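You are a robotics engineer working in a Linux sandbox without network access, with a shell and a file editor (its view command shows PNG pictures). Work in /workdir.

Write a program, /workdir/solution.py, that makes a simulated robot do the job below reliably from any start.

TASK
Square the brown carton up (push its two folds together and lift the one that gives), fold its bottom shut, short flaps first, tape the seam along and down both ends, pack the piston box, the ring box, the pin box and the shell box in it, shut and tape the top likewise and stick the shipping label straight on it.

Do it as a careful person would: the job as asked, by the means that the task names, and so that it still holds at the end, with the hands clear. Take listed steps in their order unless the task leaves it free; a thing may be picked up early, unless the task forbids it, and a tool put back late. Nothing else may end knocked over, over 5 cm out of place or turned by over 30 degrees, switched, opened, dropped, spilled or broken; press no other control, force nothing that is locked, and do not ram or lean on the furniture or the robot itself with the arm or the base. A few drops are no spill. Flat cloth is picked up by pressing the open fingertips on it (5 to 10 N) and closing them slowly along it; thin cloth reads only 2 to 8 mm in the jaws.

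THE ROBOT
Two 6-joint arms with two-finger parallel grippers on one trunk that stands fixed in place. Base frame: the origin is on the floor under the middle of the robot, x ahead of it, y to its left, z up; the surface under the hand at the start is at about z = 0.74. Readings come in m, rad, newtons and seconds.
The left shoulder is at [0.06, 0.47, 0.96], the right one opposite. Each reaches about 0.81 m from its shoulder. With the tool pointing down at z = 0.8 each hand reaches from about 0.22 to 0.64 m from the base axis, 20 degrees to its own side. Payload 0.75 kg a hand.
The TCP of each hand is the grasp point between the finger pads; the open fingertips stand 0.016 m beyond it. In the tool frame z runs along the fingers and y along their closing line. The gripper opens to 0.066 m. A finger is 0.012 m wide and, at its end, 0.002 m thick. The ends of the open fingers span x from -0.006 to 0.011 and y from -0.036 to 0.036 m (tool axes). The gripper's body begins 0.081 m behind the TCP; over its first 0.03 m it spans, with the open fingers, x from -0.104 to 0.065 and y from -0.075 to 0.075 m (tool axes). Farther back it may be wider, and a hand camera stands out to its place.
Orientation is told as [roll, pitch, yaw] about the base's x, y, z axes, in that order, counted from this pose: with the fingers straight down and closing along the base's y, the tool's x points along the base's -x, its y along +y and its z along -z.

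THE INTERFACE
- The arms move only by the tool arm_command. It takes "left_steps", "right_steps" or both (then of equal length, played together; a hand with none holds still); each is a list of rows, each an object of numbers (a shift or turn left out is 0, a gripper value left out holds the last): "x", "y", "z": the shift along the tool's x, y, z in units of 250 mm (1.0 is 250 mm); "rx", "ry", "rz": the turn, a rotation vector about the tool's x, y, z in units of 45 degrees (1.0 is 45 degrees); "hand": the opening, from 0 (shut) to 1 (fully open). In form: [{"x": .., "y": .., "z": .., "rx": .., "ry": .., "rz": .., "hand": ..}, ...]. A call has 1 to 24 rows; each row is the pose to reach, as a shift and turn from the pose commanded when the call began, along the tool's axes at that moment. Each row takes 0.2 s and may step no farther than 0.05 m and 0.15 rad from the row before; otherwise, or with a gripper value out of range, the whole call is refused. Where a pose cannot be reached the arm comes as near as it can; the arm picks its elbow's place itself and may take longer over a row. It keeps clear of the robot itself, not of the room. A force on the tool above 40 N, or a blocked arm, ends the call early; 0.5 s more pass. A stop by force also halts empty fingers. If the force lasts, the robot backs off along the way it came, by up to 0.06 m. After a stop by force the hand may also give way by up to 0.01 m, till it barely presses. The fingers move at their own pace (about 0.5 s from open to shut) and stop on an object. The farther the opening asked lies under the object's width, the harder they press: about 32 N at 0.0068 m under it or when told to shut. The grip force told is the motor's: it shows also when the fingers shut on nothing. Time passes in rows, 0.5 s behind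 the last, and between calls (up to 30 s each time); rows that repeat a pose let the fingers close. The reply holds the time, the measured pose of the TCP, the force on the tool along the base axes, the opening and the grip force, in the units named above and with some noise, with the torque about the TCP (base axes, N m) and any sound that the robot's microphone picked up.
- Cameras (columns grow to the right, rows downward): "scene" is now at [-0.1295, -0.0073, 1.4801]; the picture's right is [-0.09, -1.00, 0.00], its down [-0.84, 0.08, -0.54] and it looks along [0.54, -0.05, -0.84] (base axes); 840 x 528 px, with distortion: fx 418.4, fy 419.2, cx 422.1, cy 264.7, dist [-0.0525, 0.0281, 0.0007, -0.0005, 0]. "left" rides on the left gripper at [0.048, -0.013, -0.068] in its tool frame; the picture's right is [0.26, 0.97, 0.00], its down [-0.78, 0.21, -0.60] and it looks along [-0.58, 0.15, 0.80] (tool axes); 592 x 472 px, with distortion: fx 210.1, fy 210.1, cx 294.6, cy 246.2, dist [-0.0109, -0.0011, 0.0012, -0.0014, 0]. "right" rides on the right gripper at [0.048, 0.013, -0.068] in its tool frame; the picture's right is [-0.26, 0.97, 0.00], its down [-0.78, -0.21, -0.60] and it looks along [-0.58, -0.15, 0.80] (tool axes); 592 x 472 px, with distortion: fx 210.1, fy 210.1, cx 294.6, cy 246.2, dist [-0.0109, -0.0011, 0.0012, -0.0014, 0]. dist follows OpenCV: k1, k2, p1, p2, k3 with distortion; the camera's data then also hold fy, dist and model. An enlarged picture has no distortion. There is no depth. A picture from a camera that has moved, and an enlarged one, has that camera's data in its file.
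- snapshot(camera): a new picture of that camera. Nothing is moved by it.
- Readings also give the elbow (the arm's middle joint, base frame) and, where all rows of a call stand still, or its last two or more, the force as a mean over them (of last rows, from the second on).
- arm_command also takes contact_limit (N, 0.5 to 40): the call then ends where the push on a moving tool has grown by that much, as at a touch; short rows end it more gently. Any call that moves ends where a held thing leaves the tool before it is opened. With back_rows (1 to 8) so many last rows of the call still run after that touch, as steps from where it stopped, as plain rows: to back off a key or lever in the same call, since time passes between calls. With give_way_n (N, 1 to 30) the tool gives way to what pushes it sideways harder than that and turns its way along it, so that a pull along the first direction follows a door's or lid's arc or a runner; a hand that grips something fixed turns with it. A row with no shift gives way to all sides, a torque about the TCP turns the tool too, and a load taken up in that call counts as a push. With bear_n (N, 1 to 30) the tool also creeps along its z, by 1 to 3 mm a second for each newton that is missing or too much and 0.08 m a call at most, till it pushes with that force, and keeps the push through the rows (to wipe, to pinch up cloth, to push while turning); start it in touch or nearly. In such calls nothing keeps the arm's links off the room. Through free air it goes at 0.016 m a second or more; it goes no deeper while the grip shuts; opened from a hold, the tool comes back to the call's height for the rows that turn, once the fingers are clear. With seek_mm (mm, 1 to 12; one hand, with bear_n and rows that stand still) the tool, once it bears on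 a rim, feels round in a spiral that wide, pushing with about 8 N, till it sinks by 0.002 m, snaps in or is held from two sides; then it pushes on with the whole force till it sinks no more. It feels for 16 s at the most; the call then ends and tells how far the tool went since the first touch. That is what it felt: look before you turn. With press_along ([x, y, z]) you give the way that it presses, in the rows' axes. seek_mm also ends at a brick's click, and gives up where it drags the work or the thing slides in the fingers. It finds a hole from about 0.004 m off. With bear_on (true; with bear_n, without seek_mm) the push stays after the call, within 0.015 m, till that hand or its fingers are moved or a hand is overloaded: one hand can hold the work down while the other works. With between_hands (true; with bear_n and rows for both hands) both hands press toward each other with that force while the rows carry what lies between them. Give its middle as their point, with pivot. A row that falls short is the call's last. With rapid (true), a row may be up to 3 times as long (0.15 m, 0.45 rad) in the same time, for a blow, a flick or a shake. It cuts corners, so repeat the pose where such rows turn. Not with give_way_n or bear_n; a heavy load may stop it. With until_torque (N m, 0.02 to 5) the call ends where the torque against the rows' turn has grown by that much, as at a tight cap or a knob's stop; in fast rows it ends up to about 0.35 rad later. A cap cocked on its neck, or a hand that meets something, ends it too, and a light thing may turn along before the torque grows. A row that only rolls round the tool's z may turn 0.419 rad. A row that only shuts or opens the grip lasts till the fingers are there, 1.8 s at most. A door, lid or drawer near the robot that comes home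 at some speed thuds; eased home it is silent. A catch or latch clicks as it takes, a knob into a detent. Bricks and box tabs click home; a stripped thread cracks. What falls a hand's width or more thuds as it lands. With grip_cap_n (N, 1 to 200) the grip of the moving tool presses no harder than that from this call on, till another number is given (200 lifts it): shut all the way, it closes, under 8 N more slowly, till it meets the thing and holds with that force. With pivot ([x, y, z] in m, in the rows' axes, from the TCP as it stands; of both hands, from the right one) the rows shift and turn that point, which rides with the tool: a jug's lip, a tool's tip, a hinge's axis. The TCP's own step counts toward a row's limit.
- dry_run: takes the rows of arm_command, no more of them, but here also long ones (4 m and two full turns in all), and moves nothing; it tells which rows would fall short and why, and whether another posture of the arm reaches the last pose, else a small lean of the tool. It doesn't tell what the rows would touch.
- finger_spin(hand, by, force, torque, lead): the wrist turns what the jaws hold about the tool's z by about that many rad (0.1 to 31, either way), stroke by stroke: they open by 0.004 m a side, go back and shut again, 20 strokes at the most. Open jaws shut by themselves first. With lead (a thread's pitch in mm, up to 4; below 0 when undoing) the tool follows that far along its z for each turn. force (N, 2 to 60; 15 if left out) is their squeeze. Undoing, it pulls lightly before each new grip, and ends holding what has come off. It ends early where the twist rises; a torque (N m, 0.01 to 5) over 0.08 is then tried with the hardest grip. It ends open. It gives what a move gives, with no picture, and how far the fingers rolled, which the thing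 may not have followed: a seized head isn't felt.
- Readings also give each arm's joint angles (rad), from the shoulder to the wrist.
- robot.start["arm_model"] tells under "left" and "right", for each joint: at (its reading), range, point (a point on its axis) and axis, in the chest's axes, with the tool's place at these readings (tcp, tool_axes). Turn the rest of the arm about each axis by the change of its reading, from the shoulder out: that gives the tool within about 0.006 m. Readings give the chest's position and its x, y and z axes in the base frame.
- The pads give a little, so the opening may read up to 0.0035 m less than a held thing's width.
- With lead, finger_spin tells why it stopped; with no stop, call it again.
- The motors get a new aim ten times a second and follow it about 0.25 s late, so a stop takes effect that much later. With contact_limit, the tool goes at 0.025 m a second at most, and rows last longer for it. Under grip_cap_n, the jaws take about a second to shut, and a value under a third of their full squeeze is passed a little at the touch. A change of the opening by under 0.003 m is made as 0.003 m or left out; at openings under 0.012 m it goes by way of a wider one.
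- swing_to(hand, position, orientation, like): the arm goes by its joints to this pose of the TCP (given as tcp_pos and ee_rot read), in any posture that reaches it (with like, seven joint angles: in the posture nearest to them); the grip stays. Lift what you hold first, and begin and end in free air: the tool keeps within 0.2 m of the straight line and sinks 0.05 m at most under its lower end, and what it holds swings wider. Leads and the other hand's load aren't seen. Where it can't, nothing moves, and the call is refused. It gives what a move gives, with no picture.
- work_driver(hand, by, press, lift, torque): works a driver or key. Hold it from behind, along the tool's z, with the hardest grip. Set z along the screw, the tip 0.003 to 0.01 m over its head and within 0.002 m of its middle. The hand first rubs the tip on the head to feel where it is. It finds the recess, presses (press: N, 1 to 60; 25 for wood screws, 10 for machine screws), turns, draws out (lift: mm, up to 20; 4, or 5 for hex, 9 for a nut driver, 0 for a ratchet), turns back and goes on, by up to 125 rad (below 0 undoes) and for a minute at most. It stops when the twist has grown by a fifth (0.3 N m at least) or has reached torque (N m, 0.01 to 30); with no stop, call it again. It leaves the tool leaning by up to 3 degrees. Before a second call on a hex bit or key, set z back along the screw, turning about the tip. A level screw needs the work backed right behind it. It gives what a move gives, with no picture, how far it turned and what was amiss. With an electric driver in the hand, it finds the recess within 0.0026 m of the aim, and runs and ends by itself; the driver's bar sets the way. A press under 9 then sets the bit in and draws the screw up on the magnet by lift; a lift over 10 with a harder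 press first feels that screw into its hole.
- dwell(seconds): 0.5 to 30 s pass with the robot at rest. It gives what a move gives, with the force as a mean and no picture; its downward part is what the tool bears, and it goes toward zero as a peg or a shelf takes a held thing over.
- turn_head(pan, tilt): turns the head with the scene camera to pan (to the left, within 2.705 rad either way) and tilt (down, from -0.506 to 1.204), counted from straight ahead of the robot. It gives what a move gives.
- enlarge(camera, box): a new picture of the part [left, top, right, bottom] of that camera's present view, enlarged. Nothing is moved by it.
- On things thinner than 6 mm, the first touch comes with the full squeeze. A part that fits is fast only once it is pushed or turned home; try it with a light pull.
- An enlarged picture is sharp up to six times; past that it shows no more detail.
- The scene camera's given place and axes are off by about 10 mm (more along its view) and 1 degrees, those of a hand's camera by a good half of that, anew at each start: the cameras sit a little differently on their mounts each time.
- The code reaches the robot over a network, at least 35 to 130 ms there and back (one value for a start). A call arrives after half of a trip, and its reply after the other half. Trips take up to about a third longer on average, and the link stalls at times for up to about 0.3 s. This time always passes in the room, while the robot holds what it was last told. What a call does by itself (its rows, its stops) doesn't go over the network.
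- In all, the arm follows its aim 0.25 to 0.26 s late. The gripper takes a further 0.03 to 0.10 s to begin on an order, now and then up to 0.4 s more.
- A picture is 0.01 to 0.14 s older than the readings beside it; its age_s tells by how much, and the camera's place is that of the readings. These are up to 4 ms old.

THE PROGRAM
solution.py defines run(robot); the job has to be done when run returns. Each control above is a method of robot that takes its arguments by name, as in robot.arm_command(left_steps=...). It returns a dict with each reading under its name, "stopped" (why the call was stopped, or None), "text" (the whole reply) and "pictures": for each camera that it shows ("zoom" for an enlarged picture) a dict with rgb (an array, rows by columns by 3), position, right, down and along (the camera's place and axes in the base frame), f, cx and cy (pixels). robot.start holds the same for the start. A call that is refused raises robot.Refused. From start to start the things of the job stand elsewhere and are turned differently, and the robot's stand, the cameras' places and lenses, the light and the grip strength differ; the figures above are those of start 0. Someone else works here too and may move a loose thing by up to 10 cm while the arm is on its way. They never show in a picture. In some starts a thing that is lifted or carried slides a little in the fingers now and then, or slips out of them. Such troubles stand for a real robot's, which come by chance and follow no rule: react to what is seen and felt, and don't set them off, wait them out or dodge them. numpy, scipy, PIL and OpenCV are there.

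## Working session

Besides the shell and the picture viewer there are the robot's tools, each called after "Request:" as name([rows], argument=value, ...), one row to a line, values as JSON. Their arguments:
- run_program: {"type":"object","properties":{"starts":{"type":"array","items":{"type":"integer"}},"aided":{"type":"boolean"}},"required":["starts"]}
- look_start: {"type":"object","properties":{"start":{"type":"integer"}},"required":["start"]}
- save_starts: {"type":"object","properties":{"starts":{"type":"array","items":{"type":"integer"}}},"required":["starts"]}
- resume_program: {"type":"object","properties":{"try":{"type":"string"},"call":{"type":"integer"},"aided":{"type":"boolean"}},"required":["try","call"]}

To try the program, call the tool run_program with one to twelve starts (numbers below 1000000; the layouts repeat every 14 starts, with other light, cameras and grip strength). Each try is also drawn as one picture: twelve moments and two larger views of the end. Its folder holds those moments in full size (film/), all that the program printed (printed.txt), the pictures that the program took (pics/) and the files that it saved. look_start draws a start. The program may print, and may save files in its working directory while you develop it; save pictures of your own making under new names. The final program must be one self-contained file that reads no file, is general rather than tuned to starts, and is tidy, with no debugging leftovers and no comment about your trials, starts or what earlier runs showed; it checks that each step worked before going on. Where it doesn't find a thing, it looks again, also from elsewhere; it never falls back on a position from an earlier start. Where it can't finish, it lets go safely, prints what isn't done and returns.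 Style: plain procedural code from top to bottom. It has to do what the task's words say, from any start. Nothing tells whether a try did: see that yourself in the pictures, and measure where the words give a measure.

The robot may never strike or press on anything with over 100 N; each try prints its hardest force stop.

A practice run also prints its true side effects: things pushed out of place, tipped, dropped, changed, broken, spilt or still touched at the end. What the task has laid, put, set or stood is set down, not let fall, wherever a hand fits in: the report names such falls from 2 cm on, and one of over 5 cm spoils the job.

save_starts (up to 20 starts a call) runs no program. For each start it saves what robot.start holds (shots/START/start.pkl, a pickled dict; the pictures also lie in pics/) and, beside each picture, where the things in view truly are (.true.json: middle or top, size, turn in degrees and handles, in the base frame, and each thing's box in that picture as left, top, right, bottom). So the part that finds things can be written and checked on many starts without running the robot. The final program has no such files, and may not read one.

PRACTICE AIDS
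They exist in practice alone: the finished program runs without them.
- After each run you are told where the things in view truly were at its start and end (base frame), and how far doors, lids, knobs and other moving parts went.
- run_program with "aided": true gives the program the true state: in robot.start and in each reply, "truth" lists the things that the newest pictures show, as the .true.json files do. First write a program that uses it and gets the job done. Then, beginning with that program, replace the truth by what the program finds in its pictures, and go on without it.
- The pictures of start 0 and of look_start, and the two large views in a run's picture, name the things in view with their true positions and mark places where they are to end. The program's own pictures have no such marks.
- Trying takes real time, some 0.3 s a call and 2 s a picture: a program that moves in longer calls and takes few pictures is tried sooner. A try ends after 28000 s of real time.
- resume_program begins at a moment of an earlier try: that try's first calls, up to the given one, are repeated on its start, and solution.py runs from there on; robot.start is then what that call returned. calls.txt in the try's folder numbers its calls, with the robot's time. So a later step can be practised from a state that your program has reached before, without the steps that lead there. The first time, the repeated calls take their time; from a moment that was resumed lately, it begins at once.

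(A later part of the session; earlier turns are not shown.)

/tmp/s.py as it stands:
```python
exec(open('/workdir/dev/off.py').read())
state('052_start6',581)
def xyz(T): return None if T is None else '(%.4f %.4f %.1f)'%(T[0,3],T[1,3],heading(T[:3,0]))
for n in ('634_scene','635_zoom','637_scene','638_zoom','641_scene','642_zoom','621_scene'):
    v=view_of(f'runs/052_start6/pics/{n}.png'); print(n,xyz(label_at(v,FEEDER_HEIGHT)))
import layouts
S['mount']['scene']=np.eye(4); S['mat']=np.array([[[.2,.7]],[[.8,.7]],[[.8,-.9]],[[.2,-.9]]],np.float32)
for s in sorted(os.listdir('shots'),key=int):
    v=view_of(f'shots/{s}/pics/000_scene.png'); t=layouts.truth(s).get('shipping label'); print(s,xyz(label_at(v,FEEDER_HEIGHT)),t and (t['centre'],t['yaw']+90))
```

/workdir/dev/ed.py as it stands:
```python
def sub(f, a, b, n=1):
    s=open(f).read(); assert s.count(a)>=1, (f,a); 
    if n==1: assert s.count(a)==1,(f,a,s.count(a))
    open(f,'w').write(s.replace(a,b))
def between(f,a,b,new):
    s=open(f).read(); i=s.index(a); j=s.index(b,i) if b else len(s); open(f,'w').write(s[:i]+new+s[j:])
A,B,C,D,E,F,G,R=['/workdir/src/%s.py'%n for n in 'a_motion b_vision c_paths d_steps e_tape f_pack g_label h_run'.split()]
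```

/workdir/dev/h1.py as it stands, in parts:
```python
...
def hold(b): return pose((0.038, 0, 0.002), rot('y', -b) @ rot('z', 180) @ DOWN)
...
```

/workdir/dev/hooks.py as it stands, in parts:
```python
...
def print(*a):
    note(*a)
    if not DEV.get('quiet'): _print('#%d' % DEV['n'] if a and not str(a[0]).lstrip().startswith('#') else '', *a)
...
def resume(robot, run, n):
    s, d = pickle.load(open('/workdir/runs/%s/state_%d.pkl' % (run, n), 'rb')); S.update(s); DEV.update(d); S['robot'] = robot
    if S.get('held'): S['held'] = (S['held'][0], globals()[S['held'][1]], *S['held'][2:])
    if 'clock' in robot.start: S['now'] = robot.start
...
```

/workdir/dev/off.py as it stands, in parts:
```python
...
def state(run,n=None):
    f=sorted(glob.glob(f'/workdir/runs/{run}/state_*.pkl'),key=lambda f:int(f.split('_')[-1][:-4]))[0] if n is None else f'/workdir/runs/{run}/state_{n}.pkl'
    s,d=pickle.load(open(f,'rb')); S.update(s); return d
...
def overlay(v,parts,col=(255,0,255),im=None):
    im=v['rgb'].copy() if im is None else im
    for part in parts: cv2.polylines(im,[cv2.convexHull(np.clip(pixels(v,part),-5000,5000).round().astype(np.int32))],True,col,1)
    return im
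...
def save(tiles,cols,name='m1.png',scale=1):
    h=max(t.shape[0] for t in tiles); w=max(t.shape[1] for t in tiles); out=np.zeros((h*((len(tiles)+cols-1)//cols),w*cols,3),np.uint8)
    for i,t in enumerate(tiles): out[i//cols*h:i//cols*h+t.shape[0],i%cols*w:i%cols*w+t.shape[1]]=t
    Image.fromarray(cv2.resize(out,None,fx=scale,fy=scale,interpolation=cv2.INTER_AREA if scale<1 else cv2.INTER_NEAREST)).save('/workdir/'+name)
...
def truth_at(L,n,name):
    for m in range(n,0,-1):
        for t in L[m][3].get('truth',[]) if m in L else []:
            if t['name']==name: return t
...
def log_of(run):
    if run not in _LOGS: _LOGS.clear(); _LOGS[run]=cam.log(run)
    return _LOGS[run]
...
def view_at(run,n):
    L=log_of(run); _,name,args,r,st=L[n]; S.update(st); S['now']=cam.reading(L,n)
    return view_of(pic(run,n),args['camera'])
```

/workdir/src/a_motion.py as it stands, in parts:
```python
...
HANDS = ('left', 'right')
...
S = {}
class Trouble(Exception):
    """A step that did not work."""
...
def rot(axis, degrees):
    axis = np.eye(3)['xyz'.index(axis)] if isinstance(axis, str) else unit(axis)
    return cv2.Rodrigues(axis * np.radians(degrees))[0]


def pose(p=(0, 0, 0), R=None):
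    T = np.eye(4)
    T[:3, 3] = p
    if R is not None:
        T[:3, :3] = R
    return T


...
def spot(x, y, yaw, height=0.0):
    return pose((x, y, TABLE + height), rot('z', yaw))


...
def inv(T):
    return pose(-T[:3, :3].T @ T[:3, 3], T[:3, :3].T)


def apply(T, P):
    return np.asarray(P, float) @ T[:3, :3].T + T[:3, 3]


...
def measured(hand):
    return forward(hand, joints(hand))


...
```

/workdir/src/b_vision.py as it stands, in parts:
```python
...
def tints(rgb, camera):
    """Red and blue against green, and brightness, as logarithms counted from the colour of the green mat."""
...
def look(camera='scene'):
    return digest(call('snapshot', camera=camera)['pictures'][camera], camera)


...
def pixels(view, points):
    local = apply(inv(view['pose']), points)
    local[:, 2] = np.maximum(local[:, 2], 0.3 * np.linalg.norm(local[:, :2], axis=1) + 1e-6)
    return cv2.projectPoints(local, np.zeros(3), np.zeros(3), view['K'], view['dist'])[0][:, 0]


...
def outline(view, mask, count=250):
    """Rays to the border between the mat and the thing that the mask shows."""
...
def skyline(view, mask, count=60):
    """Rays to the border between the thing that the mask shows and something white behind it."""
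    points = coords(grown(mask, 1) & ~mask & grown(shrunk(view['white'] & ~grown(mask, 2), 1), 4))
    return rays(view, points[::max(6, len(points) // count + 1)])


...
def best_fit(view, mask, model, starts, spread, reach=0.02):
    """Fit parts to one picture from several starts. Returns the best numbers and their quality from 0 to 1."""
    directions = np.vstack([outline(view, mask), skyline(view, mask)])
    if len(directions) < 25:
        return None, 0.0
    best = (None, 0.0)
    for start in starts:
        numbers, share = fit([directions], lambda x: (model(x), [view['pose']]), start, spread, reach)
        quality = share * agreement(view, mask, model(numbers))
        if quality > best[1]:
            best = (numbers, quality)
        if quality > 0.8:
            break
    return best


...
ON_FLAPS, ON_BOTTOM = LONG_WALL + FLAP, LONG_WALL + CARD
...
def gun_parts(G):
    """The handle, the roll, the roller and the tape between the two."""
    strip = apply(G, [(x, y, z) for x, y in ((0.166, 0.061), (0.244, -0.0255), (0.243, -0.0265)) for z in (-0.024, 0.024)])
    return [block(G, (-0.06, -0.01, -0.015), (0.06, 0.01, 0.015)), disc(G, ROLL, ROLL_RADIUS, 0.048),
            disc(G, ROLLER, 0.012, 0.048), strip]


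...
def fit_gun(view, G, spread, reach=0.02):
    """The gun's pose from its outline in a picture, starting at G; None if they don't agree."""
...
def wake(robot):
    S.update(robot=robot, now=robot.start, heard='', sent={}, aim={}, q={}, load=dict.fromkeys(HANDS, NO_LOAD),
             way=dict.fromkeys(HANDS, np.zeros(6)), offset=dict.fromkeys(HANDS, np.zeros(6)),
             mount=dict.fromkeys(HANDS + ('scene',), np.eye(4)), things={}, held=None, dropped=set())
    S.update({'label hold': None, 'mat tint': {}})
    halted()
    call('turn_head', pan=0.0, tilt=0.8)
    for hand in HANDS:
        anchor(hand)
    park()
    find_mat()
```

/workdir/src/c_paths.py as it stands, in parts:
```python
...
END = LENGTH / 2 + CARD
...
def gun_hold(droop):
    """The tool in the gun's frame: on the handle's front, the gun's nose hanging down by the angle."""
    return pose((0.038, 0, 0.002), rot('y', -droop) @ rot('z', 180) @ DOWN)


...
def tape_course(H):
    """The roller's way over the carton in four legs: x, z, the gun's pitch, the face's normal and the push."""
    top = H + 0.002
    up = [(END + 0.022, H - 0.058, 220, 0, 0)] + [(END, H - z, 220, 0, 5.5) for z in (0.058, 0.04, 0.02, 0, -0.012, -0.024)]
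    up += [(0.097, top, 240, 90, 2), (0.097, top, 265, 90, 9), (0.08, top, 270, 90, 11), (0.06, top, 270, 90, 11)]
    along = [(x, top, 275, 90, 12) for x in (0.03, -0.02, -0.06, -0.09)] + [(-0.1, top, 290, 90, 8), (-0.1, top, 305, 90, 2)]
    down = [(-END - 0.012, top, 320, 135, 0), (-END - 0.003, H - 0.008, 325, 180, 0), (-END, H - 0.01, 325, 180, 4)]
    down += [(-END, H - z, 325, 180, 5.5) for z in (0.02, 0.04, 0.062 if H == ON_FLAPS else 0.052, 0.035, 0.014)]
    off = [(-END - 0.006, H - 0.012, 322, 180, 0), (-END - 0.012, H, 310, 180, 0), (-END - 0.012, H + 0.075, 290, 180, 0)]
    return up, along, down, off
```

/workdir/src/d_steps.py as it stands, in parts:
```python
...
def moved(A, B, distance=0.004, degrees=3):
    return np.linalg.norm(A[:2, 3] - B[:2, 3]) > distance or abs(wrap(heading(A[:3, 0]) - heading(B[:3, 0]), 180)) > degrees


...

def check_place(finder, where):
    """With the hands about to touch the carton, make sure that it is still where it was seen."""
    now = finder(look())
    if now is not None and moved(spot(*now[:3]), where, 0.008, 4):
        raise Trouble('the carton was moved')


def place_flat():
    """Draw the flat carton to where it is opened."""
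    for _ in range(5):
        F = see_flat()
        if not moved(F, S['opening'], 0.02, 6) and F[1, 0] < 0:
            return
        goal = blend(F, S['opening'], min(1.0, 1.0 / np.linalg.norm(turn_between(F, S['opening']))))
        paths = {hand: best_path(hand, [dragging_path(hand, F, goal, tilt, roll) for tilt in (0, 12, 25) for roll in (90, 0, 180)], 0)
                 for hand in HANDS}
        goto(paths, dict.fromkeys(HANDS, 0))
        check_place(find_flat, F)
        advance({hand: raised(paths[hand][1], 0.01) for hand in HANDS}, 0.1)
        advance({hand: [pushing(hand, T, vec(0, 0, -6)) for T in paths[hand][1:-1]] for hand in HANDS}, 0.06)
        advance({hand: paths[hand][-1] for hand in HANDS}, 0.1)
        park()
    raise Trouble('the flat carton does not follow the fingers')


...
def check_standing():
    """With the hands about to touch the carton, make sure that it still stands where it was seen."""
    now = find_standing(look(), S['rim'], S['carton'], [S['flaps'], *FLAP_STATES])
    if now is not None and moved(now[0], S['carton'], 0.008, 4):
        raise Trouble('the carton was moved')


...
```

View /workdir/m1.png

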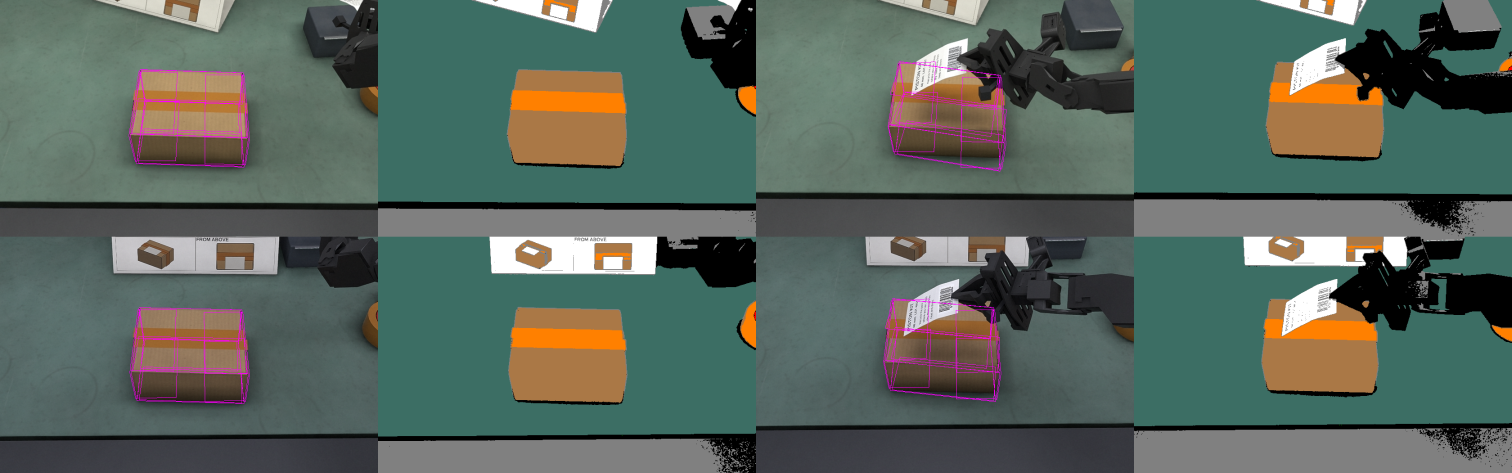

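```bash
cd /workdir && python3 - <<'EOF'
exec(open('/workdir/dev/ed.py').read())
sub(B,"""    directions = np.vstack([outline(view, mask), skyline(view, mask)])
""","""    directions = outline(view, mask)
    if S['label hold'] is None:
        directions = np.vstack([directions, skyline(view, mask)])
""")
between(D,"def check_place(finder, where):","def place_flat():",'''def check_unmoved(now, before):
    """Hands in the picture can mislead the fit, so each alarm in a row takes a larger shift than the last."""
    S['alarms'] += 1
    if now is not None and moved(now, before, 0.008 * S['alarms'], 4 * S['alarms']):
        raise Trouble('the carton was moved')
    S['alarms'] = 0


def check_place(finder, where):
    """With the hands about to touch the carton, make sure that it is still where it was seen."""
    now = finder(look())
    check_unmoved(None if now is None else spot(*now[:3]), where)


''')
sub(D,"""    if now is not None and moved(now[0], S['carton'], 0.008, 4):
        raise Trouble('the carton was moved')
""","""    check_unmoved(now and now[0], S['carton'])
""")
sub(B,"held=None, dropped=set())","held=None, dropped=set(), alarms=0)")
EOF
sed -i "s/s, d = pickle.load(open('\/workdir\/runs\/%s\/state_%d.pkl' % (run, n), 'rb')); S.update(s); DEV.update(d); S\['robot'\] = robot/s, d = pickle.load(open('\/workdir\/runs\/%s\/state_%d.pkl' % (run, n), 'rb')); S['alarms'] = 0; S.update(s); DEV.update(d); S['robot'] = robot/" dev/hooks.py
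sed -n '/MARK.*shut_and_tape/,$p' runs/062_start23/notes.txt | cut -c1-200 | head -70
```

```text
MARK 202 shut_and_tape  t=352
  #257 roll: heard: rip, rip, rip
  #258 roll: heard: rip, rip
#258 leg roller [ 56   2 190] believed [ 64  -4 189] phi 269 side 1 twist 3 droop 49 [0.303, -0.196, 0.866] -42.0
  #260 roll: heard: rip, rip, rip, rip
#261 leg roller [-109    5  188] believed [-103   -2  190] phi 303 side 1 twist 0 droop 49 [0.305, -0.193, 0.866] -42.0
  #262 roll: heard: rip, rip
  #263 roll: heard: rip
#263 leg roller [-120    8  163] believed [-102    1  181] phi 325 side 2 twist 0 droop 49 [0.306, -0.193, 0.866] -42.0
  #265 roll: heard: snap
#287 = bbf=90 bw=92 fbf=90 ftf=2 lbf=96 lw=88 rbf=96 rw=88 [0.307, -0.191, 0.866] -42.0 90
MARK 287 tidy_gun  t=532
MARK 289 turn_over  t=532
#321 =  [0.453, 0.022, 0.792] -91.0 90
MARK 321 spread_long_flaps  t=581
#334 =  [0.452, 0.025, 0.792] -90.0 90
MARK 334 pack_box piston box t=606
MARK 362 pack_box ring box t=648
pack box: the ring box is no longer where it was
MARK 401 pack_box pin box t=697
MARK 431 pack_box shell box t=737
    piston box [ -1 -42  30] yaw -89 tilt 0 
    ring box [37 34 18] yaw 90 tilt 0 
    pin box [-31   4  19] yaw 1 tilt 7 
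    shell box [-24  46  20] yaw -0 tilt 6 
MARK 459 shut_and_tape  t=775
  #513 roll: heard: rip, rip
  #514 roll: heard: rip
#514 leg roller [ 55  -1 115] believed [ 62  -6 112] phi 269 side -0 twist -1 droop 49 [0.419, -0.079, 0.792] -48.0
  #516 roll: heard: rip, rip, rip, rip
#517 leg roller [-111    0  118] believed [-103   -2  117] phi 303 side 0 twist 0 droop 49 [0.419, -0.079, 0.792] -48.0
  #518 roll: heard: rip
#519 leg roller [-112    2  112] believed [-101    2  115] phi 331 side 0 twist 0 droop 48 [0.42, -0.079, 0.792] -48.0
  #522 roll: heard: snap
shut and tape: the tape does not run all along the seam and down both ends
  #584 roll: heard: rip, rip
  #585 roll: heard: rip
#585 leg roller [ 59  -3 116] believed [ 65  -6 112] phi 270 side -0 twist 2 droop 49 [0.42, -0.079, 0.792] -48.0
  #587 roll: heard: rip, rip, rip, rip
#588 leg roller [-110   -1  118] believed [-102   -3  116] phi 303 side 0 twist 0 droop 50 [0.42, -0.079, 0.792] -48.0
#590 leg roller [-105    4  116] believed [-97   2 116] phi 332 side 0 twist 0 droop 49 [0.42, -0.079, 0.792] -48.0
  #593 roll: heard: snap
shut and tape: the tape does not run all along the seam and down both ends
  #655 roll: heard: rip, rip
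  #656 roll: heard: rip
#656 leg roller [ 57  -4 116] believed [ 64  -6 112] phi 269 side -1 twist -0 droop 48 [0.417, -0.076, 0.792] -48.0
  #658 roll: heard: rip, rip, rip, rip
#659 leg roller [-112    0  118] believed [-105    0  116] phi 303 side 0 twist 0 droop 48 [0.417, -0.076, 0.792] -48.0
#661 leg roller [-111    3  114] believed [-103    2  116] phi 331 side 1 twist 1 droop 49 [0.417, -0.076, 0.792] -48.0
  #664 roll: heard: snap
shut and tape: the tape does not run all along the seam and down both ends
  #726 roll: heard: rip, rip
  #727 roll: heard: rip
#727 leg roller [ 56  -4 117] believed [ 63  -5 112] phi 269 side -1 twist 1 droop 49 [0.416, -0.075, 0.792] -48.0
  #729 roll: heard: rip, rip, rip, rip
#730 leg roller [-109    0  117] believed [-101    1  116] phi 303 side -0 twist -1 droop 49 [0.416, -0.075, 0.792] -48.0
#732 leg roller [-112    3  112] believed [-102    3  115] phi 331 side 0 twist -0 droop 49 [0.416, -0.075, 0.792] -48.0
  #735 roll: heard: snap
shut and tape: the tape does not run all along the seam and down both ends
Not done: shut and tape the top, put the tape gun back, stick the label on, check the label.
```

View /workdir/runs/062_start23/film.png

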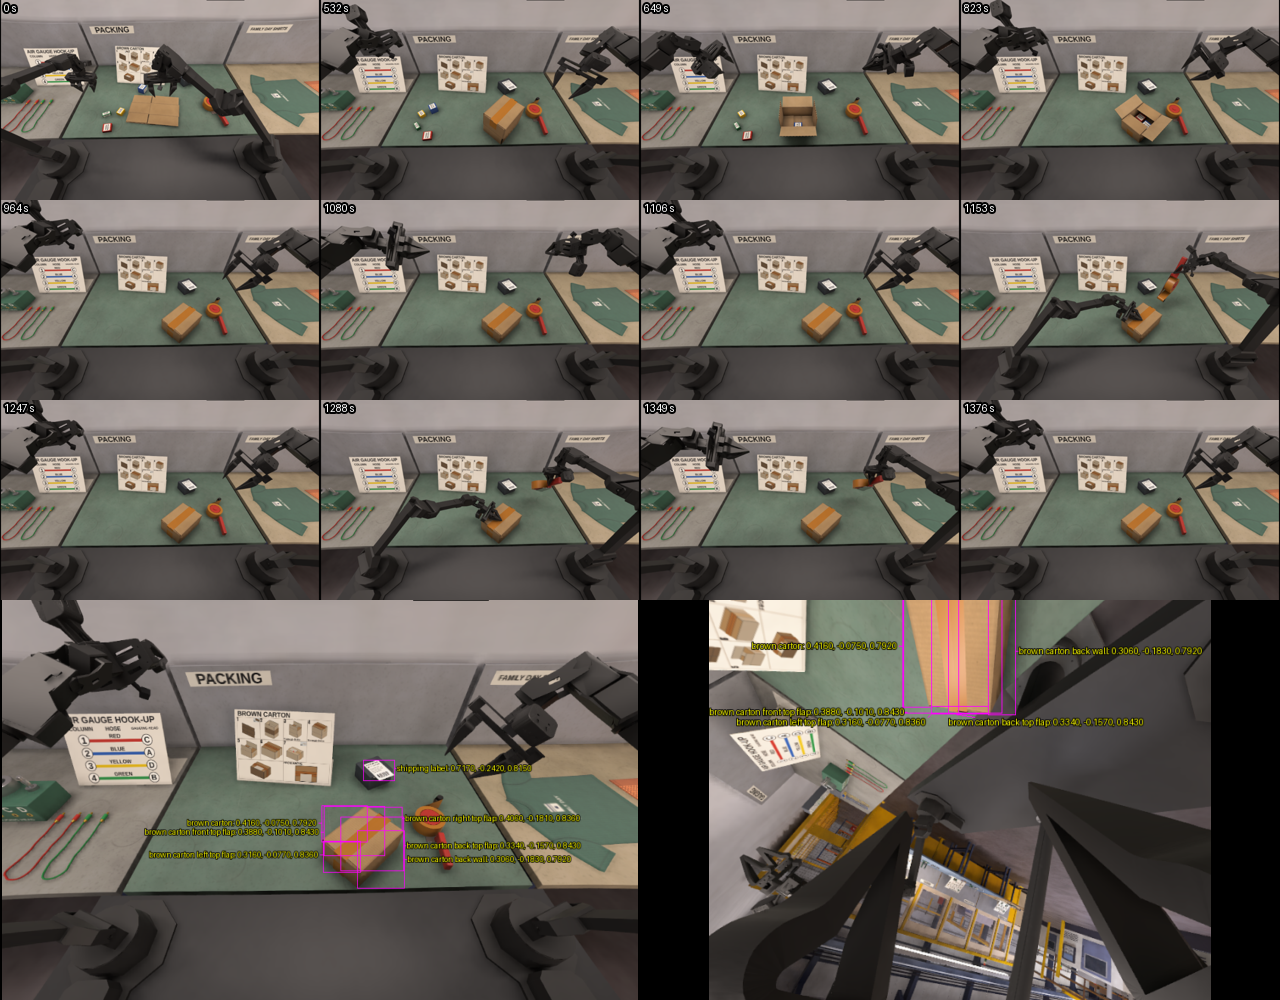

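```bash
cd /workdir && cat dev/lg.py; python3 dev/lg.py 062_start23 511 524; grep -h "leg roller" runs/062_start*/notes.txt | awk 'NR%3==0' | cut -c1-120
```

```text
#!/usr/bin/env python3
"""lg.py run first last : tip positions, lag and force per call"""
exec(open('/workdir/dev/off.py').read())
L=cam.log(sys.argv[1])
for n in range(int(sys.argv[2]),int(sys.argv[3])+1):
    if n not in L or 'clock' not in L[n][3]: continue
    _,name,args,r,st=L[n]; S.update(st); S['now']=r
    out=[]
    for h in HANDS:
        if h+'_steps' in args or len(sys.argv)>4:
            M=measured(h); out.append('%s tip %s lag %s F %s o%.0f'%(h[0],np.round((apply(M,(0,0,TIP))-(0,0,TABLE))*1000).astype(int),np.round((S['aim'][h][:3,3]-M[:3,3])*1000).astype(int),np.round(r[h+'_wrist_force']).astype(int),r[h+'_opening']*1000))
    print(n,' | '.join(out),'STOP' if r.get('stopped') else '')
512 r tip [ 591 -360  151] lag [ 1  2 -3] F [-6  2 -3] o22 
513 r tip [ 543 -306  246] lag [-115  120   50] F [ 6  0 -5] o22 
514 r tip [ 434 -193  305] lag [ -1   1 -12] F [5 2 4] o22 
515 l tip [385 -83 109] lag [-11  13 -51] F [ 1 -1 24] o0 
516 r tip [314 -58 309] lag [-71  76 -19] F [-1 -4  1] o22 
517 r tip [247  14 294] lag [ 0  0 -3] F [ 0 -5 -5] o22 
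518 r tip [194  75 220] lag [12 -9  7] F [-6 10  5] o22 
519 r tip [200  69 233] lag [ 6 -3 -5] F [-4  3 -5] o22 
520 r tip [253   8 359] lag [ 7 -6 14] F [ 1  4 -4] o22 
521 r tip [258   3 373] lag [ 0  0 -1] F [ 1  1 -6] o22 
522 r tip [ 532 -295  405] lag [ 1  1 -3] F [-5 -1 -7] o22 
523 l tip [400 -68 165] lag [-1 -2  1] F [-1  0 -3] o0 
524 l tip [357 184 614] lag [0 1 2] F [ 3 -1  3] o0 
#268 leg roller [-121    6  161] believed [-104   -1  177] phi 324 side 2 twist 1 droop 53 [0.326, -0.206, 0.866] -46.0
#513 leg roller [-120   -1   88] believed [-102    0  104] phi 325 side 1 twist 0 droop 51 [0.448, -0.095, 0.792] -48.0
#265 leg roller [-122    2  161] believed [-104   -1  178] phi 326 side 1 twist -0 droop 53 [0.307, -0.202, 0.866] -44.0
#509 leg roller [-121    1   87] believed [-104    1  106] phi 326 side 1 twist 1 droop 53 [0.423, -0.089, 0.792] -48.0
#263 leg roller [-120    8  163] believed [-102    1  181] phi 325 side 2 twist 0 droop 49 [0.306, -0.193, 0.866] -42.0
#519 leg roller [-112    2  112] believed [-101    2  115] phi 331 side 0 twist 0 droop 48 [0.42, -0.079, 0.792] -48.0
#590 leg roller [-105    4  116] believed [-97   2 116] phi 332 side 0 twist 0 droop 49 [0.42, -0.079, 0.792] -48.0
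#661 leg roller [-111    3  114] believed [-103    2  116] phi 331 side 1 twist 1 droop 49 [0.417, -0.076, 0.792] -48.0
#732 leg roller [-112    3  112] believed [-102    3  115] phi 331 side 0 twist -0 droop 49 [0.416, -0.075, 0.792] -48.0
#219 leg roller [-120   -1  150] believed [-111   -1  173] phi 323 side -1 twist -4 droop 48 [0.316, -0.202, 0.866] -47.
#467 leg roller [-119   -1   87] believed [-106    0  104] phi 324 side 0 twist 0 droop 50 [0.44, -0.096, 0.792] -51.0
#277 leg roller [-114   11  165] believed [-104    0  178] phi 325 side 1 twist -0 droop 50 [0.298, -0.183, 0.866] -39.0
#520 leg roller [-114   12   92] believed [-103    0  105] phi 325 side 1 twist 1 droop 51 [0.403, -0.061, 0.792] -44.0
#254 leg roller [-117    0  160] believed [-103   -1  178] phi 325 side -1 twist -1 droop 53 [0.29, -0.203, 0.866] -46.0
#595 leg roller [-120    2   78] believed [-108   -1  102] phi 323 side 0 twist -1 droop 55 [0.411, -0.091, 0.792] -50.0
#322 leg roller [-116    8  160] believed [-108    0  174] phi 325 side 1 twist -0 droop 53 [0.292, -0.229, 0.866] -50.0
#565 leg roller [-115    5   89] believed [-105   -2  103] phi 325 side 0 twist 0 droop 52 [0.424, -0.125, 0.792] -53.0
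```

```bash
cd /workdir && cat > dev/t1.py <<'EOF'
exec(open('/workdir/dev/off.py').read())
run='062_start23'; state(run); L=log_of(run); tiles=[]
ns=[n for n in list(range(270,288))+list(range(525,545)) if L[n][1] in('snapshot',) and L[n][2]['camera'] in HANDS]
print(ns)
for n in ns: tiles.append(view_at(run,n)['rgb'])
save(tiles,2,scale=0.9)
EOF
python3 dev/t1.py
```

```text
[284, 285, 540, 541]
```

View /workdir/m1.png

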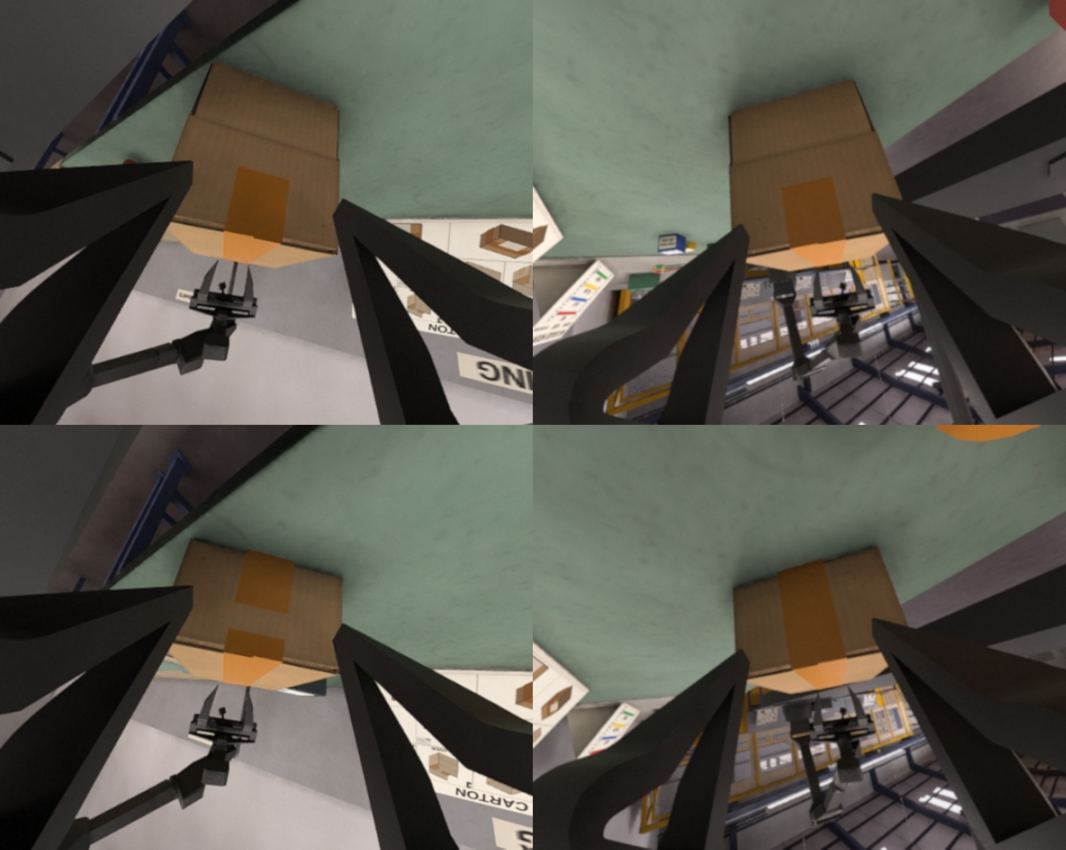

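```bash
cd /workdir && python3 - <<'EOF'
exec(open('/workdir/dev/ed.py').read())
sub(C,"""    down = [(-END - 0.012, top, 320, 135, 0), (-END - 0.003, H - 0.008, 325, 180, 0), (-END, H - 0.01, 325, 180, 4)]
    down += [(-END, H - z, 325, 180, 5.5) for z in (0.02, 0.04, 0.062 if H == ON_FLAPS else 0.052, 0.035, 0.014)]""",
"""    down = [(-END - 0.012, top, 320, 135, 0), (-END - 0.006, H - 0.008, 325, 180, 0), (-END - 0.003, H - 0.026, 325, 180, 0)]
    down += [(-END, H - z, 325, 180, 5.5) for z in (0.03, 0.04, 0.062 if H == ON_FLAPS else 0.054, 0.035, 0.014)]""")
EOF
cat runs/062_start25/notes.txt | sed -n '/MARK.*shut_and_tape/,/turn_over/p' | cut -c1-160 | head -30; python3 dev/lg.py 062_start25 205 240
cat > dev/t1.py <<'EOF'
exec(open('/workdir/dev/off.py').read())
tiles=[]
for run,ns in (('062_start25',(227,231)),('062_start27',(603,642))):
  state(run); L=log_of(run)
  for n in ns:
    z=view_at(run,n); hold=gun_hold(45); G=measured('right')@inv(hold); t=truth_at(L,n,'red tape gun'); print(n,t['centre'],apply(G,(0.0934,0.017,0)),t['handles'][0],G[:3,3])
    tiles+=[overlay(z,gun_parts(G)),np.dstack([z['warm']*255]*3).astype(np.uint8)]
save(tiles,4,scale=0.45)
EOF
python3 dev/t1.py
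```

```text
MARK 156 shut_and_tape  t=263
  #164 fold_short_flaps STOPPED: stopped in row 2 (left hand): the held thing left the tool; the commanded pose is now the 
  #213 roll: heard: rip, rip
  #214 roll: heard: rip, rip
#214 leg roller [ 55   2 190] believed [ 66  -1 196] phi 269 side 3 twist 1 droop 51 [0.315, -0.203, 0.866] -47.0
  #216 roll: heard: rip, rip, rip, rip
#217 leg roller [-95   2 190] believed [-98   2 197] phi 305 side 1 twist -1 droop 49 [0.315, -0.202, 0.866] -47.0
  #218 roll: heard: rip
  #219 roll: heard: rip
#219 leg roller [-120   -1  150] believed [-111   -1  173] phi 323 side -1 twist -4 droop 48 [0.316, -0.202, 0.866] -47.0
  #222 roll: heard: snap
shut and tape: the tape gun does not lie right in the hand
shut and tape: the tape gun does not lie right in the hand
#251 = bbf=90 bw=92 fbf=91 ftf=2 lbf=98 lw=88 rbf=95 rw=88 [0.318, -0.2, 0.866] -47.0 90
MARK 251 tidy_gun  t=450
MARK 253 turn_over  t=450
MARK 405 shut_and_tape  t=668
  #413 fold_short_flaps STOPPED: stopped in row 1 (left hand): the held thing left the tool; the commanded pose is now the 
  #461 roll: heard: rip, rip, rip
  #462 roll: heard: rip
#462 leg roller [ 58  -3 116] believed [ 63  -3 116] phi 270 side 0 twist -3 droop 51 [0.44, -0.096, 0.792] -51.0
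  #464 roll: heard: rip, rip, rip, rip
#465 leg roller [-104   -4  116] believed [-101    0  119] phi 304 side -0 twist -1 droop 49 [0.44, -0.096, 0.792] -51.0
  #466 roll: heard: rip, rip
  #467 roll: heard: rip
#467 leg roller [-119   -1   87] believed [-106    0  104] phi 324 side 0 twist 0 droop 50 [0.44, -0.096, 0.792] -51.0
  #469 roll: heard: snap
#492 = btf=90 bw=92 ftf=90 ltf=95 rtf=94 rw=88 [0.44, -0.096, 0.792] -51.0 90
MARK 492 tidy_gun  t=847
MARK 494 lay_label  t=847
205 r tip [ 519 -350  152] lag [0 0 0] F [-3  0 -3] o22 
206 r tip [ 520 -351  271] lag [0 1 1] F [-2  0 -8] o22 
209 r tip [ 584 -361  369] lag [0 2 1] F [ 3  0 -4] o22 
212 r tip [ 599 -373  214] lag [-2 -1 -1] F [-8  3 -5] o22 
213 r tip [ 547 -320  319] lag [-110  111   41] F [ 9 -1 -2] o22 
214 r tip [ 442 -219  382] lag [  1   4 -25] F [ 4  0 12] o22 
215 l tip [ 393 -100  181] lag [ -7  10 -55] F [-1  0 25] o0 
216 r tip [330 -98 386] lag [-82  85 -29] F [ 0 -5 10] o22 
217 r tip [253 -18 368] lag [-2  1 -8] F [ 0 -5 -2] o22 
218 r tip [201  36 252] lag [ 9 -5 46] F [-4  7 -1] o24 
219 r tip [200  36 296] lag [ 9 -4  2] F [-5  4 -8] o24 
220 r tip [260 -26 433] lag [ 2 -2  4] F [ 0  1 -7] o22 
221 r tip [262 -28 440] lag [ 0  0 -3] F [ 0  0 -6] o22 
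222 r tip [ 539 -314  469] lag [ 2 -1 -3] F [ -6   0 -10] o22 
223 l tip [408 -88 239] lag [ 0  0 -1] F [-1  0 -3] o0 
224 l tip [359 190 590] lag [ 1 -2  0] F [ 2 -1  4] o0 
225 r tip [ 531 -358  283] lag [ 1  1 -3] F [ 2 -1 -2] o22 
228 r tip [ 530 -360  351] lag [ 0  2 -2] F [-10  -2 -10] o22 
229 r tip [ 534 -357  284] lag [-2  0 -3] F [10  2 -2] o22 
232 r tip [ 534 -358  350] lag [ 0  1 -1] F [-10  -2 -10] o22 
233 r tip [ 533 -354  282] lag [-1 -3 -2] F [10  2 -1] o22 
236 r tip [ 521 -359  170] lag [-1  0 -4] F [ 1 -1  5] o22 
237 r tip [ 521 -360  170] lag [-2  0 -5] F [-2  0  2] o22 
238 r tip [ 429 -362   17] lag [-3 -1 -7] F [-1 -1 15] o22 
239 r tip [ 427 -362   12] lag [-2  0 -3] F [1 0 1] o50 
240 r tip [ 425 -363  127] lag [0 0 2] F [ 0  0 -3] o50 
227 [0.574, -0.34, 0.985] [ 0.568 -0.34   0.999] [0.516, -0.358, 1.058] [ 0.502 -0.359  1.065]
231 [0.577, -0.339, 0.987] [ 0.571 -0.339  0.999] [0.519, -0.357, 1.06] [ 0.505 -0.358  1.065]
603 [0.532, -0.411, 0.995] [ 0.532 -0.412  1.011] [0.484, -0.423, 1.076] [ 0.464 -0.423  1.076]
642 [0.505, -0.407, 0.99] [ 0.505 -0.409  0.991] [0.448, -0.42, 1.064] [ 0.438 -0.422  1.057]
```

View /workdir/m1.png

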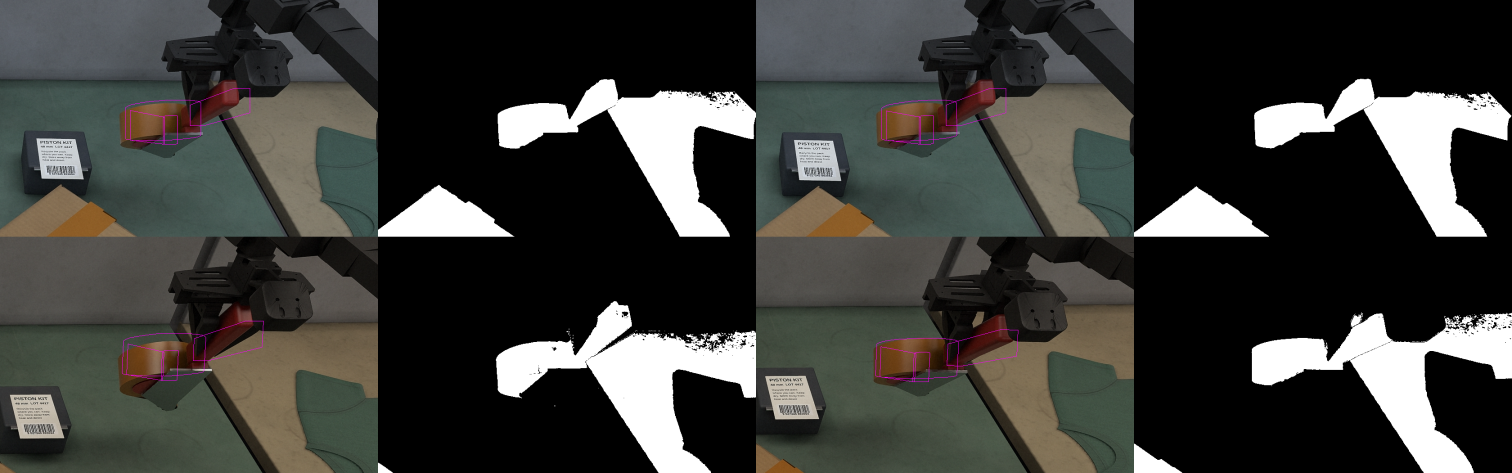

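```bash
cd /workdir && cat > dev/inhand.py <<'EOF'
"""measure_gun on stored runs, for several masks"""
exec(open('/workdir/dev/off.py').read())
for run in sys.argv[1:]:
  state(run); L=log_of(run)
  for n in sorted(L):
    if L[n][1]=='enlarge' and L[n][2]['camera']=='scene' and L[n][4]['load']['right'][0]>0.4 and L[n-2][1] in('arm_command','swing_to'):
        z=view_at(run,n); hold=gun_hold(48); G0=measured('right')@inv(hold)
        c=pixels(z,[apply(G0,(0.09,0,0))])[0]
        if np.abs(c-np.array(z['mat'].shape[::-1])/2).max()>60: continue
        t=truth_at(L,n,'red tape gun'); red,blue,light=tints(z['rgb'],'scene'); out=[]
        for mask in (z['warm'],red-blue>0.55,red-blue>0.65,red-blue>0.75):
            best=None
            for turn in (0,-10,10,-20,20):
                guess = measured('right') @ inv(pose(hold[:3, 3], rot('y', turn) @ hold[:3, :3]))
                _fit=fit; sh=[]
                def fit(*a): r=_fit(*a); sh.append(r[1]); return r
                G=fit_gun(dict(z,warm=mask,vivid=mask),guess,(0.008, 0.003, 0.008, 0.04, 0.2, 0.04), 0.025); fit=_fit
                if G is not None: break
            if G is None: out.append('      none              ')
            else:
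                h=inv(G)@measured('right'); out.append('%.2f dr %2.0f %-14s'%(sh[-1],np.degrees(np.arctan2(h[0,2],-h[2,2])),np.round((apply(G,(0.0934,0.017,0))-t['centre'])*1000).astype(int)))
        print(run[4:],n,' | '.join(out))
EOF
python3 dev/inhand.py 062_start14 062_start21 062_start23 062_start25 062_start26 062_start27 062_start29 058_start15 057_start2
```

```text
start14 260 0.75 dr 50 [ 4 -1 -2]     | 0.66 dr 50 [ 5 -1 -2]     | 0.60 dr 51 [ 5 -1 -2]     | 0.60 dr 51 [ 6 -1 -2]    
start14 277 0.59 dr 49 [-2  3  5]     | 0.76 dr 49 [ 9 -1 -1]     | 0.81 dr 50 [10 -2 -1]     | 0.80 dr 49 [11 -3 -1]    
start14 505 0.80 dr 50 [ 5 -1 -2]     | 0.67 dr 50 [ 6 -1 -3]     | 0.64 dr 50 [ 6 -2 -3]     | 0.58 dr 51 [ 7 -1 -3]    
start14 522 0.61 dr 49 [6 0 0]        | 0.78 dr 49 [8 0 0]        | 0.73 dr 50 [ 9 -1  1]     | 0.70 dr 50 [10 -3  1]    
start21 257 0.82 dr 52 [ 3 -4 -2]     | 0.70 dr 52 [ 4 -4 -3]     | 0.69 dr 52 [ 4 -4 -3]     | 0.73 dr 52 [ 5 -4 -3]    
start21 274 0.68 dr 50 [ 0 -1  1]     | 0.82 dr 51 [ 6 -3 -2]     | 0.83 dr 51 [ 7 -4 -2]     | 0.80 dr 50 [ 7 -5 -2]    
start21 501 0.78 dr 51 [ 4 -4 -3]     | 0.67 dr 51 [ 4 -4 -4]     | 0.68 dr 51 [ 5 -4 -4]     | 0.65 dr 51 [ 5 -4 -4]    
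start21 518 0.57 dr 52 [-3  1  3]     | 0.68 dr 54 [ 5 -1 -1]     | 0.68 dr 54 [ 6 -1 -2]     | 0.57 dr 51 [ 5 -3 -2]    
start23 255 0.84 dr 48 [-1 -4 -3]     | 0.72 dr 48 [ 0 -4 -3]     | 0.68 dr 48 [ 1 -4 -4]     | 0.68 dr 48 [ 1 -4 -4]    
start23 271       none               | 0.66 dr 49 [-1 -1  0]     | 0.66 dr 48 [ 1 -3  0]     | 0.60 dr 49 [ 2 -4  0]    
start23 511 0.80 dr 48 [-1 -5 -4]     | 0.66 dr 48 [ 0 -5 -5]     | 0.61 dr 48 [ 0 -5 -5]     | 0.65 dr 49 [ 1 -5 -5]    
start23 527 0.63 dr 45 [-7  1  4]     | 0.80 dr 45 [ 2 -3 -2]     | 0.81 dr 45 [ 2 -3  0]     | 0.74 dr 45 [ 3 -4 -1]    
start23 582 0.82 dr 49 [ 0 -5 -4]     | 0.66 dr 49 [ 0 -5 -5]     | 0.68 dr 49 [ 1 -5 -5]     | 0.64 dr 49 [ 1 -5 -4]    
start23 598 0.55 dr 45 [-4  0  3]     | 0.75 dr 45 [ 2 -3 -1]     | 0.75 dr 46 [ 3 -4 -1]     | 0.73 dr 46 [ 3 -4  0]    
start23 653 0.75 dr 48 [ 0 -5 -4]     | 0.72 dr 48 [ 1 -5 -4]     | 0.69 dr 48 [ 1 -5 -4]     | 0.68 dr 49 [ 1 -5 -5]    
start23 669       none               | 0.71 dr 45 [ 0 -3 -1]     | 0.72 dr 45 [ 2 -4 -1]     | 0.73 dr 45 [ 3 -4 -1]    
start23 724 0.81 dr 49 [ 1 -4 -4]     | 0.67 dr 49 [ 1 -4 -4]     | 0.67 dr 49 [ 2 -4 -5]     | 0.65 dr 49 [ 2 -4 -5]    
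start23 740       none               | 0.69 dr 46 [ 1 -2 -1]     | 0.66 dr 45 [ 3 -4  0]     | 0.63 dr 45 [ 3 -5  0]    
start25 211 0.68 dr 49 [ 5  1 -2]     | 0.67 dr 49 [ 6  1 -2]     | 0.68 dr 49 [ 6  1 -2]     | 0.65 dr 49 [ 7  2 -2]    
start25 227       none               | 0.66 dr 49 [5 3 2]        |       none               | 0.57 dr 43 [7 2 4]       
start25 231       none               | 0.59 dr 48 [5 3 2]        | 0.58 dr 48 [8 3 1]        |       none              
start25 235 0.58 dr 49 [2 5 4]        | 0.65 dr 49 [5 4 1]        | 0.55 dr 48 [8 3 2]        | 0.60 dr 42 [7 4 3]       
start25 459 0.75 dr 50 [ 6  0 -2]     | 0.70 dr 50 [ 7  0 -3]     | 0.69 dr 50 [ 7  0 -3]     | 0.57 dr 51 [ 8  1 -3]    
start25 475 0.62 dr 51 [10  2 -4]     | 0.59 dr 50 [11  2 -1]     | 0.64 dr 50 [12  1 -6]     |       none              
start26 269 0.82 dr 49 [-7 -7 -1]     | 0.75 dr 49 [-7 -6 -1]     | 0.74 dr 49 [-6 -7 -1]     | 0.68 dr 49 [-6 -6 -1]    
start26 285 0.66 dr 49 [-14   0   7]  | 0.74 dr 49 [-11  -2   5]  | 0.74 dr 49 [-9 -3  6]     | 0.71 dr 49 [-6 -4  3]    
start26 512 0.81 dr 49 [-8 -5 -2]     | 0.74 dr 49 [-8 -5 -2]     | 0.69 dr 49 [-8 -6 -2]     | 0.61 dr 49 [-7 -5 -2]    
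start26 528 0.62 dr 48 [-14   0   7]  | 0.67 dr 48 [-10  -2   4]  | 0.74 dr 49 [-8 -3  4]     | 0.69 dr 49 [-6 -4  3]    
start27 246 0.80 dr 54 [ 2 -2 -2]     | 0.72 dr 54 [ 2 -2 -2]     | 0.62 dr 54 [ 3 -2 -2]     | 0.61 dr 55 [ 6  0 -1]    
start27 262 0.61 dr 52 [ 0  0 -1]     | 0.57 dr 50 [ 5 -2 -1]     |       none               |       none              
start27 587 0.77 dr 54 [ 2 -3 -3]     | 0.65 dr 54 [ 2 -3 -3]     | 0.62 dr 54 [ 3 -3 -3]     |       none              
start27 603 0.56 dr 58 [ 1 -1 -3]     |       none               |       none               |       none              
start27 607 0.58 dr 58 [ 1 -1 -3]     |       none               |       none               |       none              
start27 642       none               | 0.75 dr 50 [ 7 -3 -5]     | 0.67 dr 49 [ 6 -3 -5]     |       none              
start27 646       none               | 0.76 dr 50 [ 7 -3 -4]     | 0.71 dr 50 [ 8 -4 -5]     |       none              
start29 314 0.74 dr 51 [ 0  0 -2]     | 0.68 dr 51 [ 0  0 -2]     | 0.61 dr 52 [ 0  0 -2]     | 0.59 dr 52 [ 1 -1 -2]    
start29 330 0.73 dr 51 [ 2  1 -2]     | 0.91 dr 52 [ 3  0 -2]     | 0.87 dr 52 [ 4 -1 -2]     | 0.88 dr 52 [ 5 -1 -2]    
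start29 557 0.78 dr 50 [ 0  0 -3]     | 0.66 dr 50 [-1  1 -3]     | 0.64 dr 51 [-1  1 -3]     | 0.62 dr 51 [ 1  0 -4]    
start29 573 0.69 dr 52 [ 1  1 -2]     | 0.90 dr 52 [ 2  0 -2]     | 0.87 dr 52 [ 3  0 -2]     | 0.89 dr 52 [ 3 -1 -2]    
start15 319 0.72 dr 54 [-2 -1 -2]     | 0.65 dr 54 [-2 -1 -3]     | 0.65 dr 54 [-1 -1 -2]     |       none              
start15 335 0.66 dr 50 [-1  2  0]     | 0.79 dr 50 [1 1 0]        | 0.78 dr 51 [2 0 0]        | 0.75 dr 51 [ 2 -1  1]    
start15 578 0.72 dr 54 [-2 -1 -2]     | 0.66 dr 54 [-2 -2 -3]     | 0.58 dr 54 [-1 -2 -3]     |       none              
start15 594 0.65 dr 50 [-2  2  0]     | 0.73 dr 50 [0 1 0]        | 0.70 dr 51 [1 0 1]        | 0.69 dr 51 [2 0 1]       
start2 268 0.79 dr 50 [11  7 -2]     | 0.68 dr 50 [11  8 -2]     | 0.61 dr 50 [12  8 -2]     | 0.62 dr 50 [13  7 -3]    
start2 284       none               | 0.79 dr 49 [16  8 -1]     | 0.81 dr 49 [17  7 -1]     | 0.76 dr 49 [18  6 -1]    
start2 543 0.75 dr 50 [11  6 -3]     | 0.63 dr 51 [11  6 -3]     | 0.60 dr 51 [12  6 -3]     | 0.61 dr 51 [12  6 -3]    
start2 559 0.63 dr 48 [16  7 -1]     | 0.73 dr 48 [17  6 -1]     | 0.75 dr 49 [18  6 -1]     | 0.76 dr 49 [18  5 -1]    
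```

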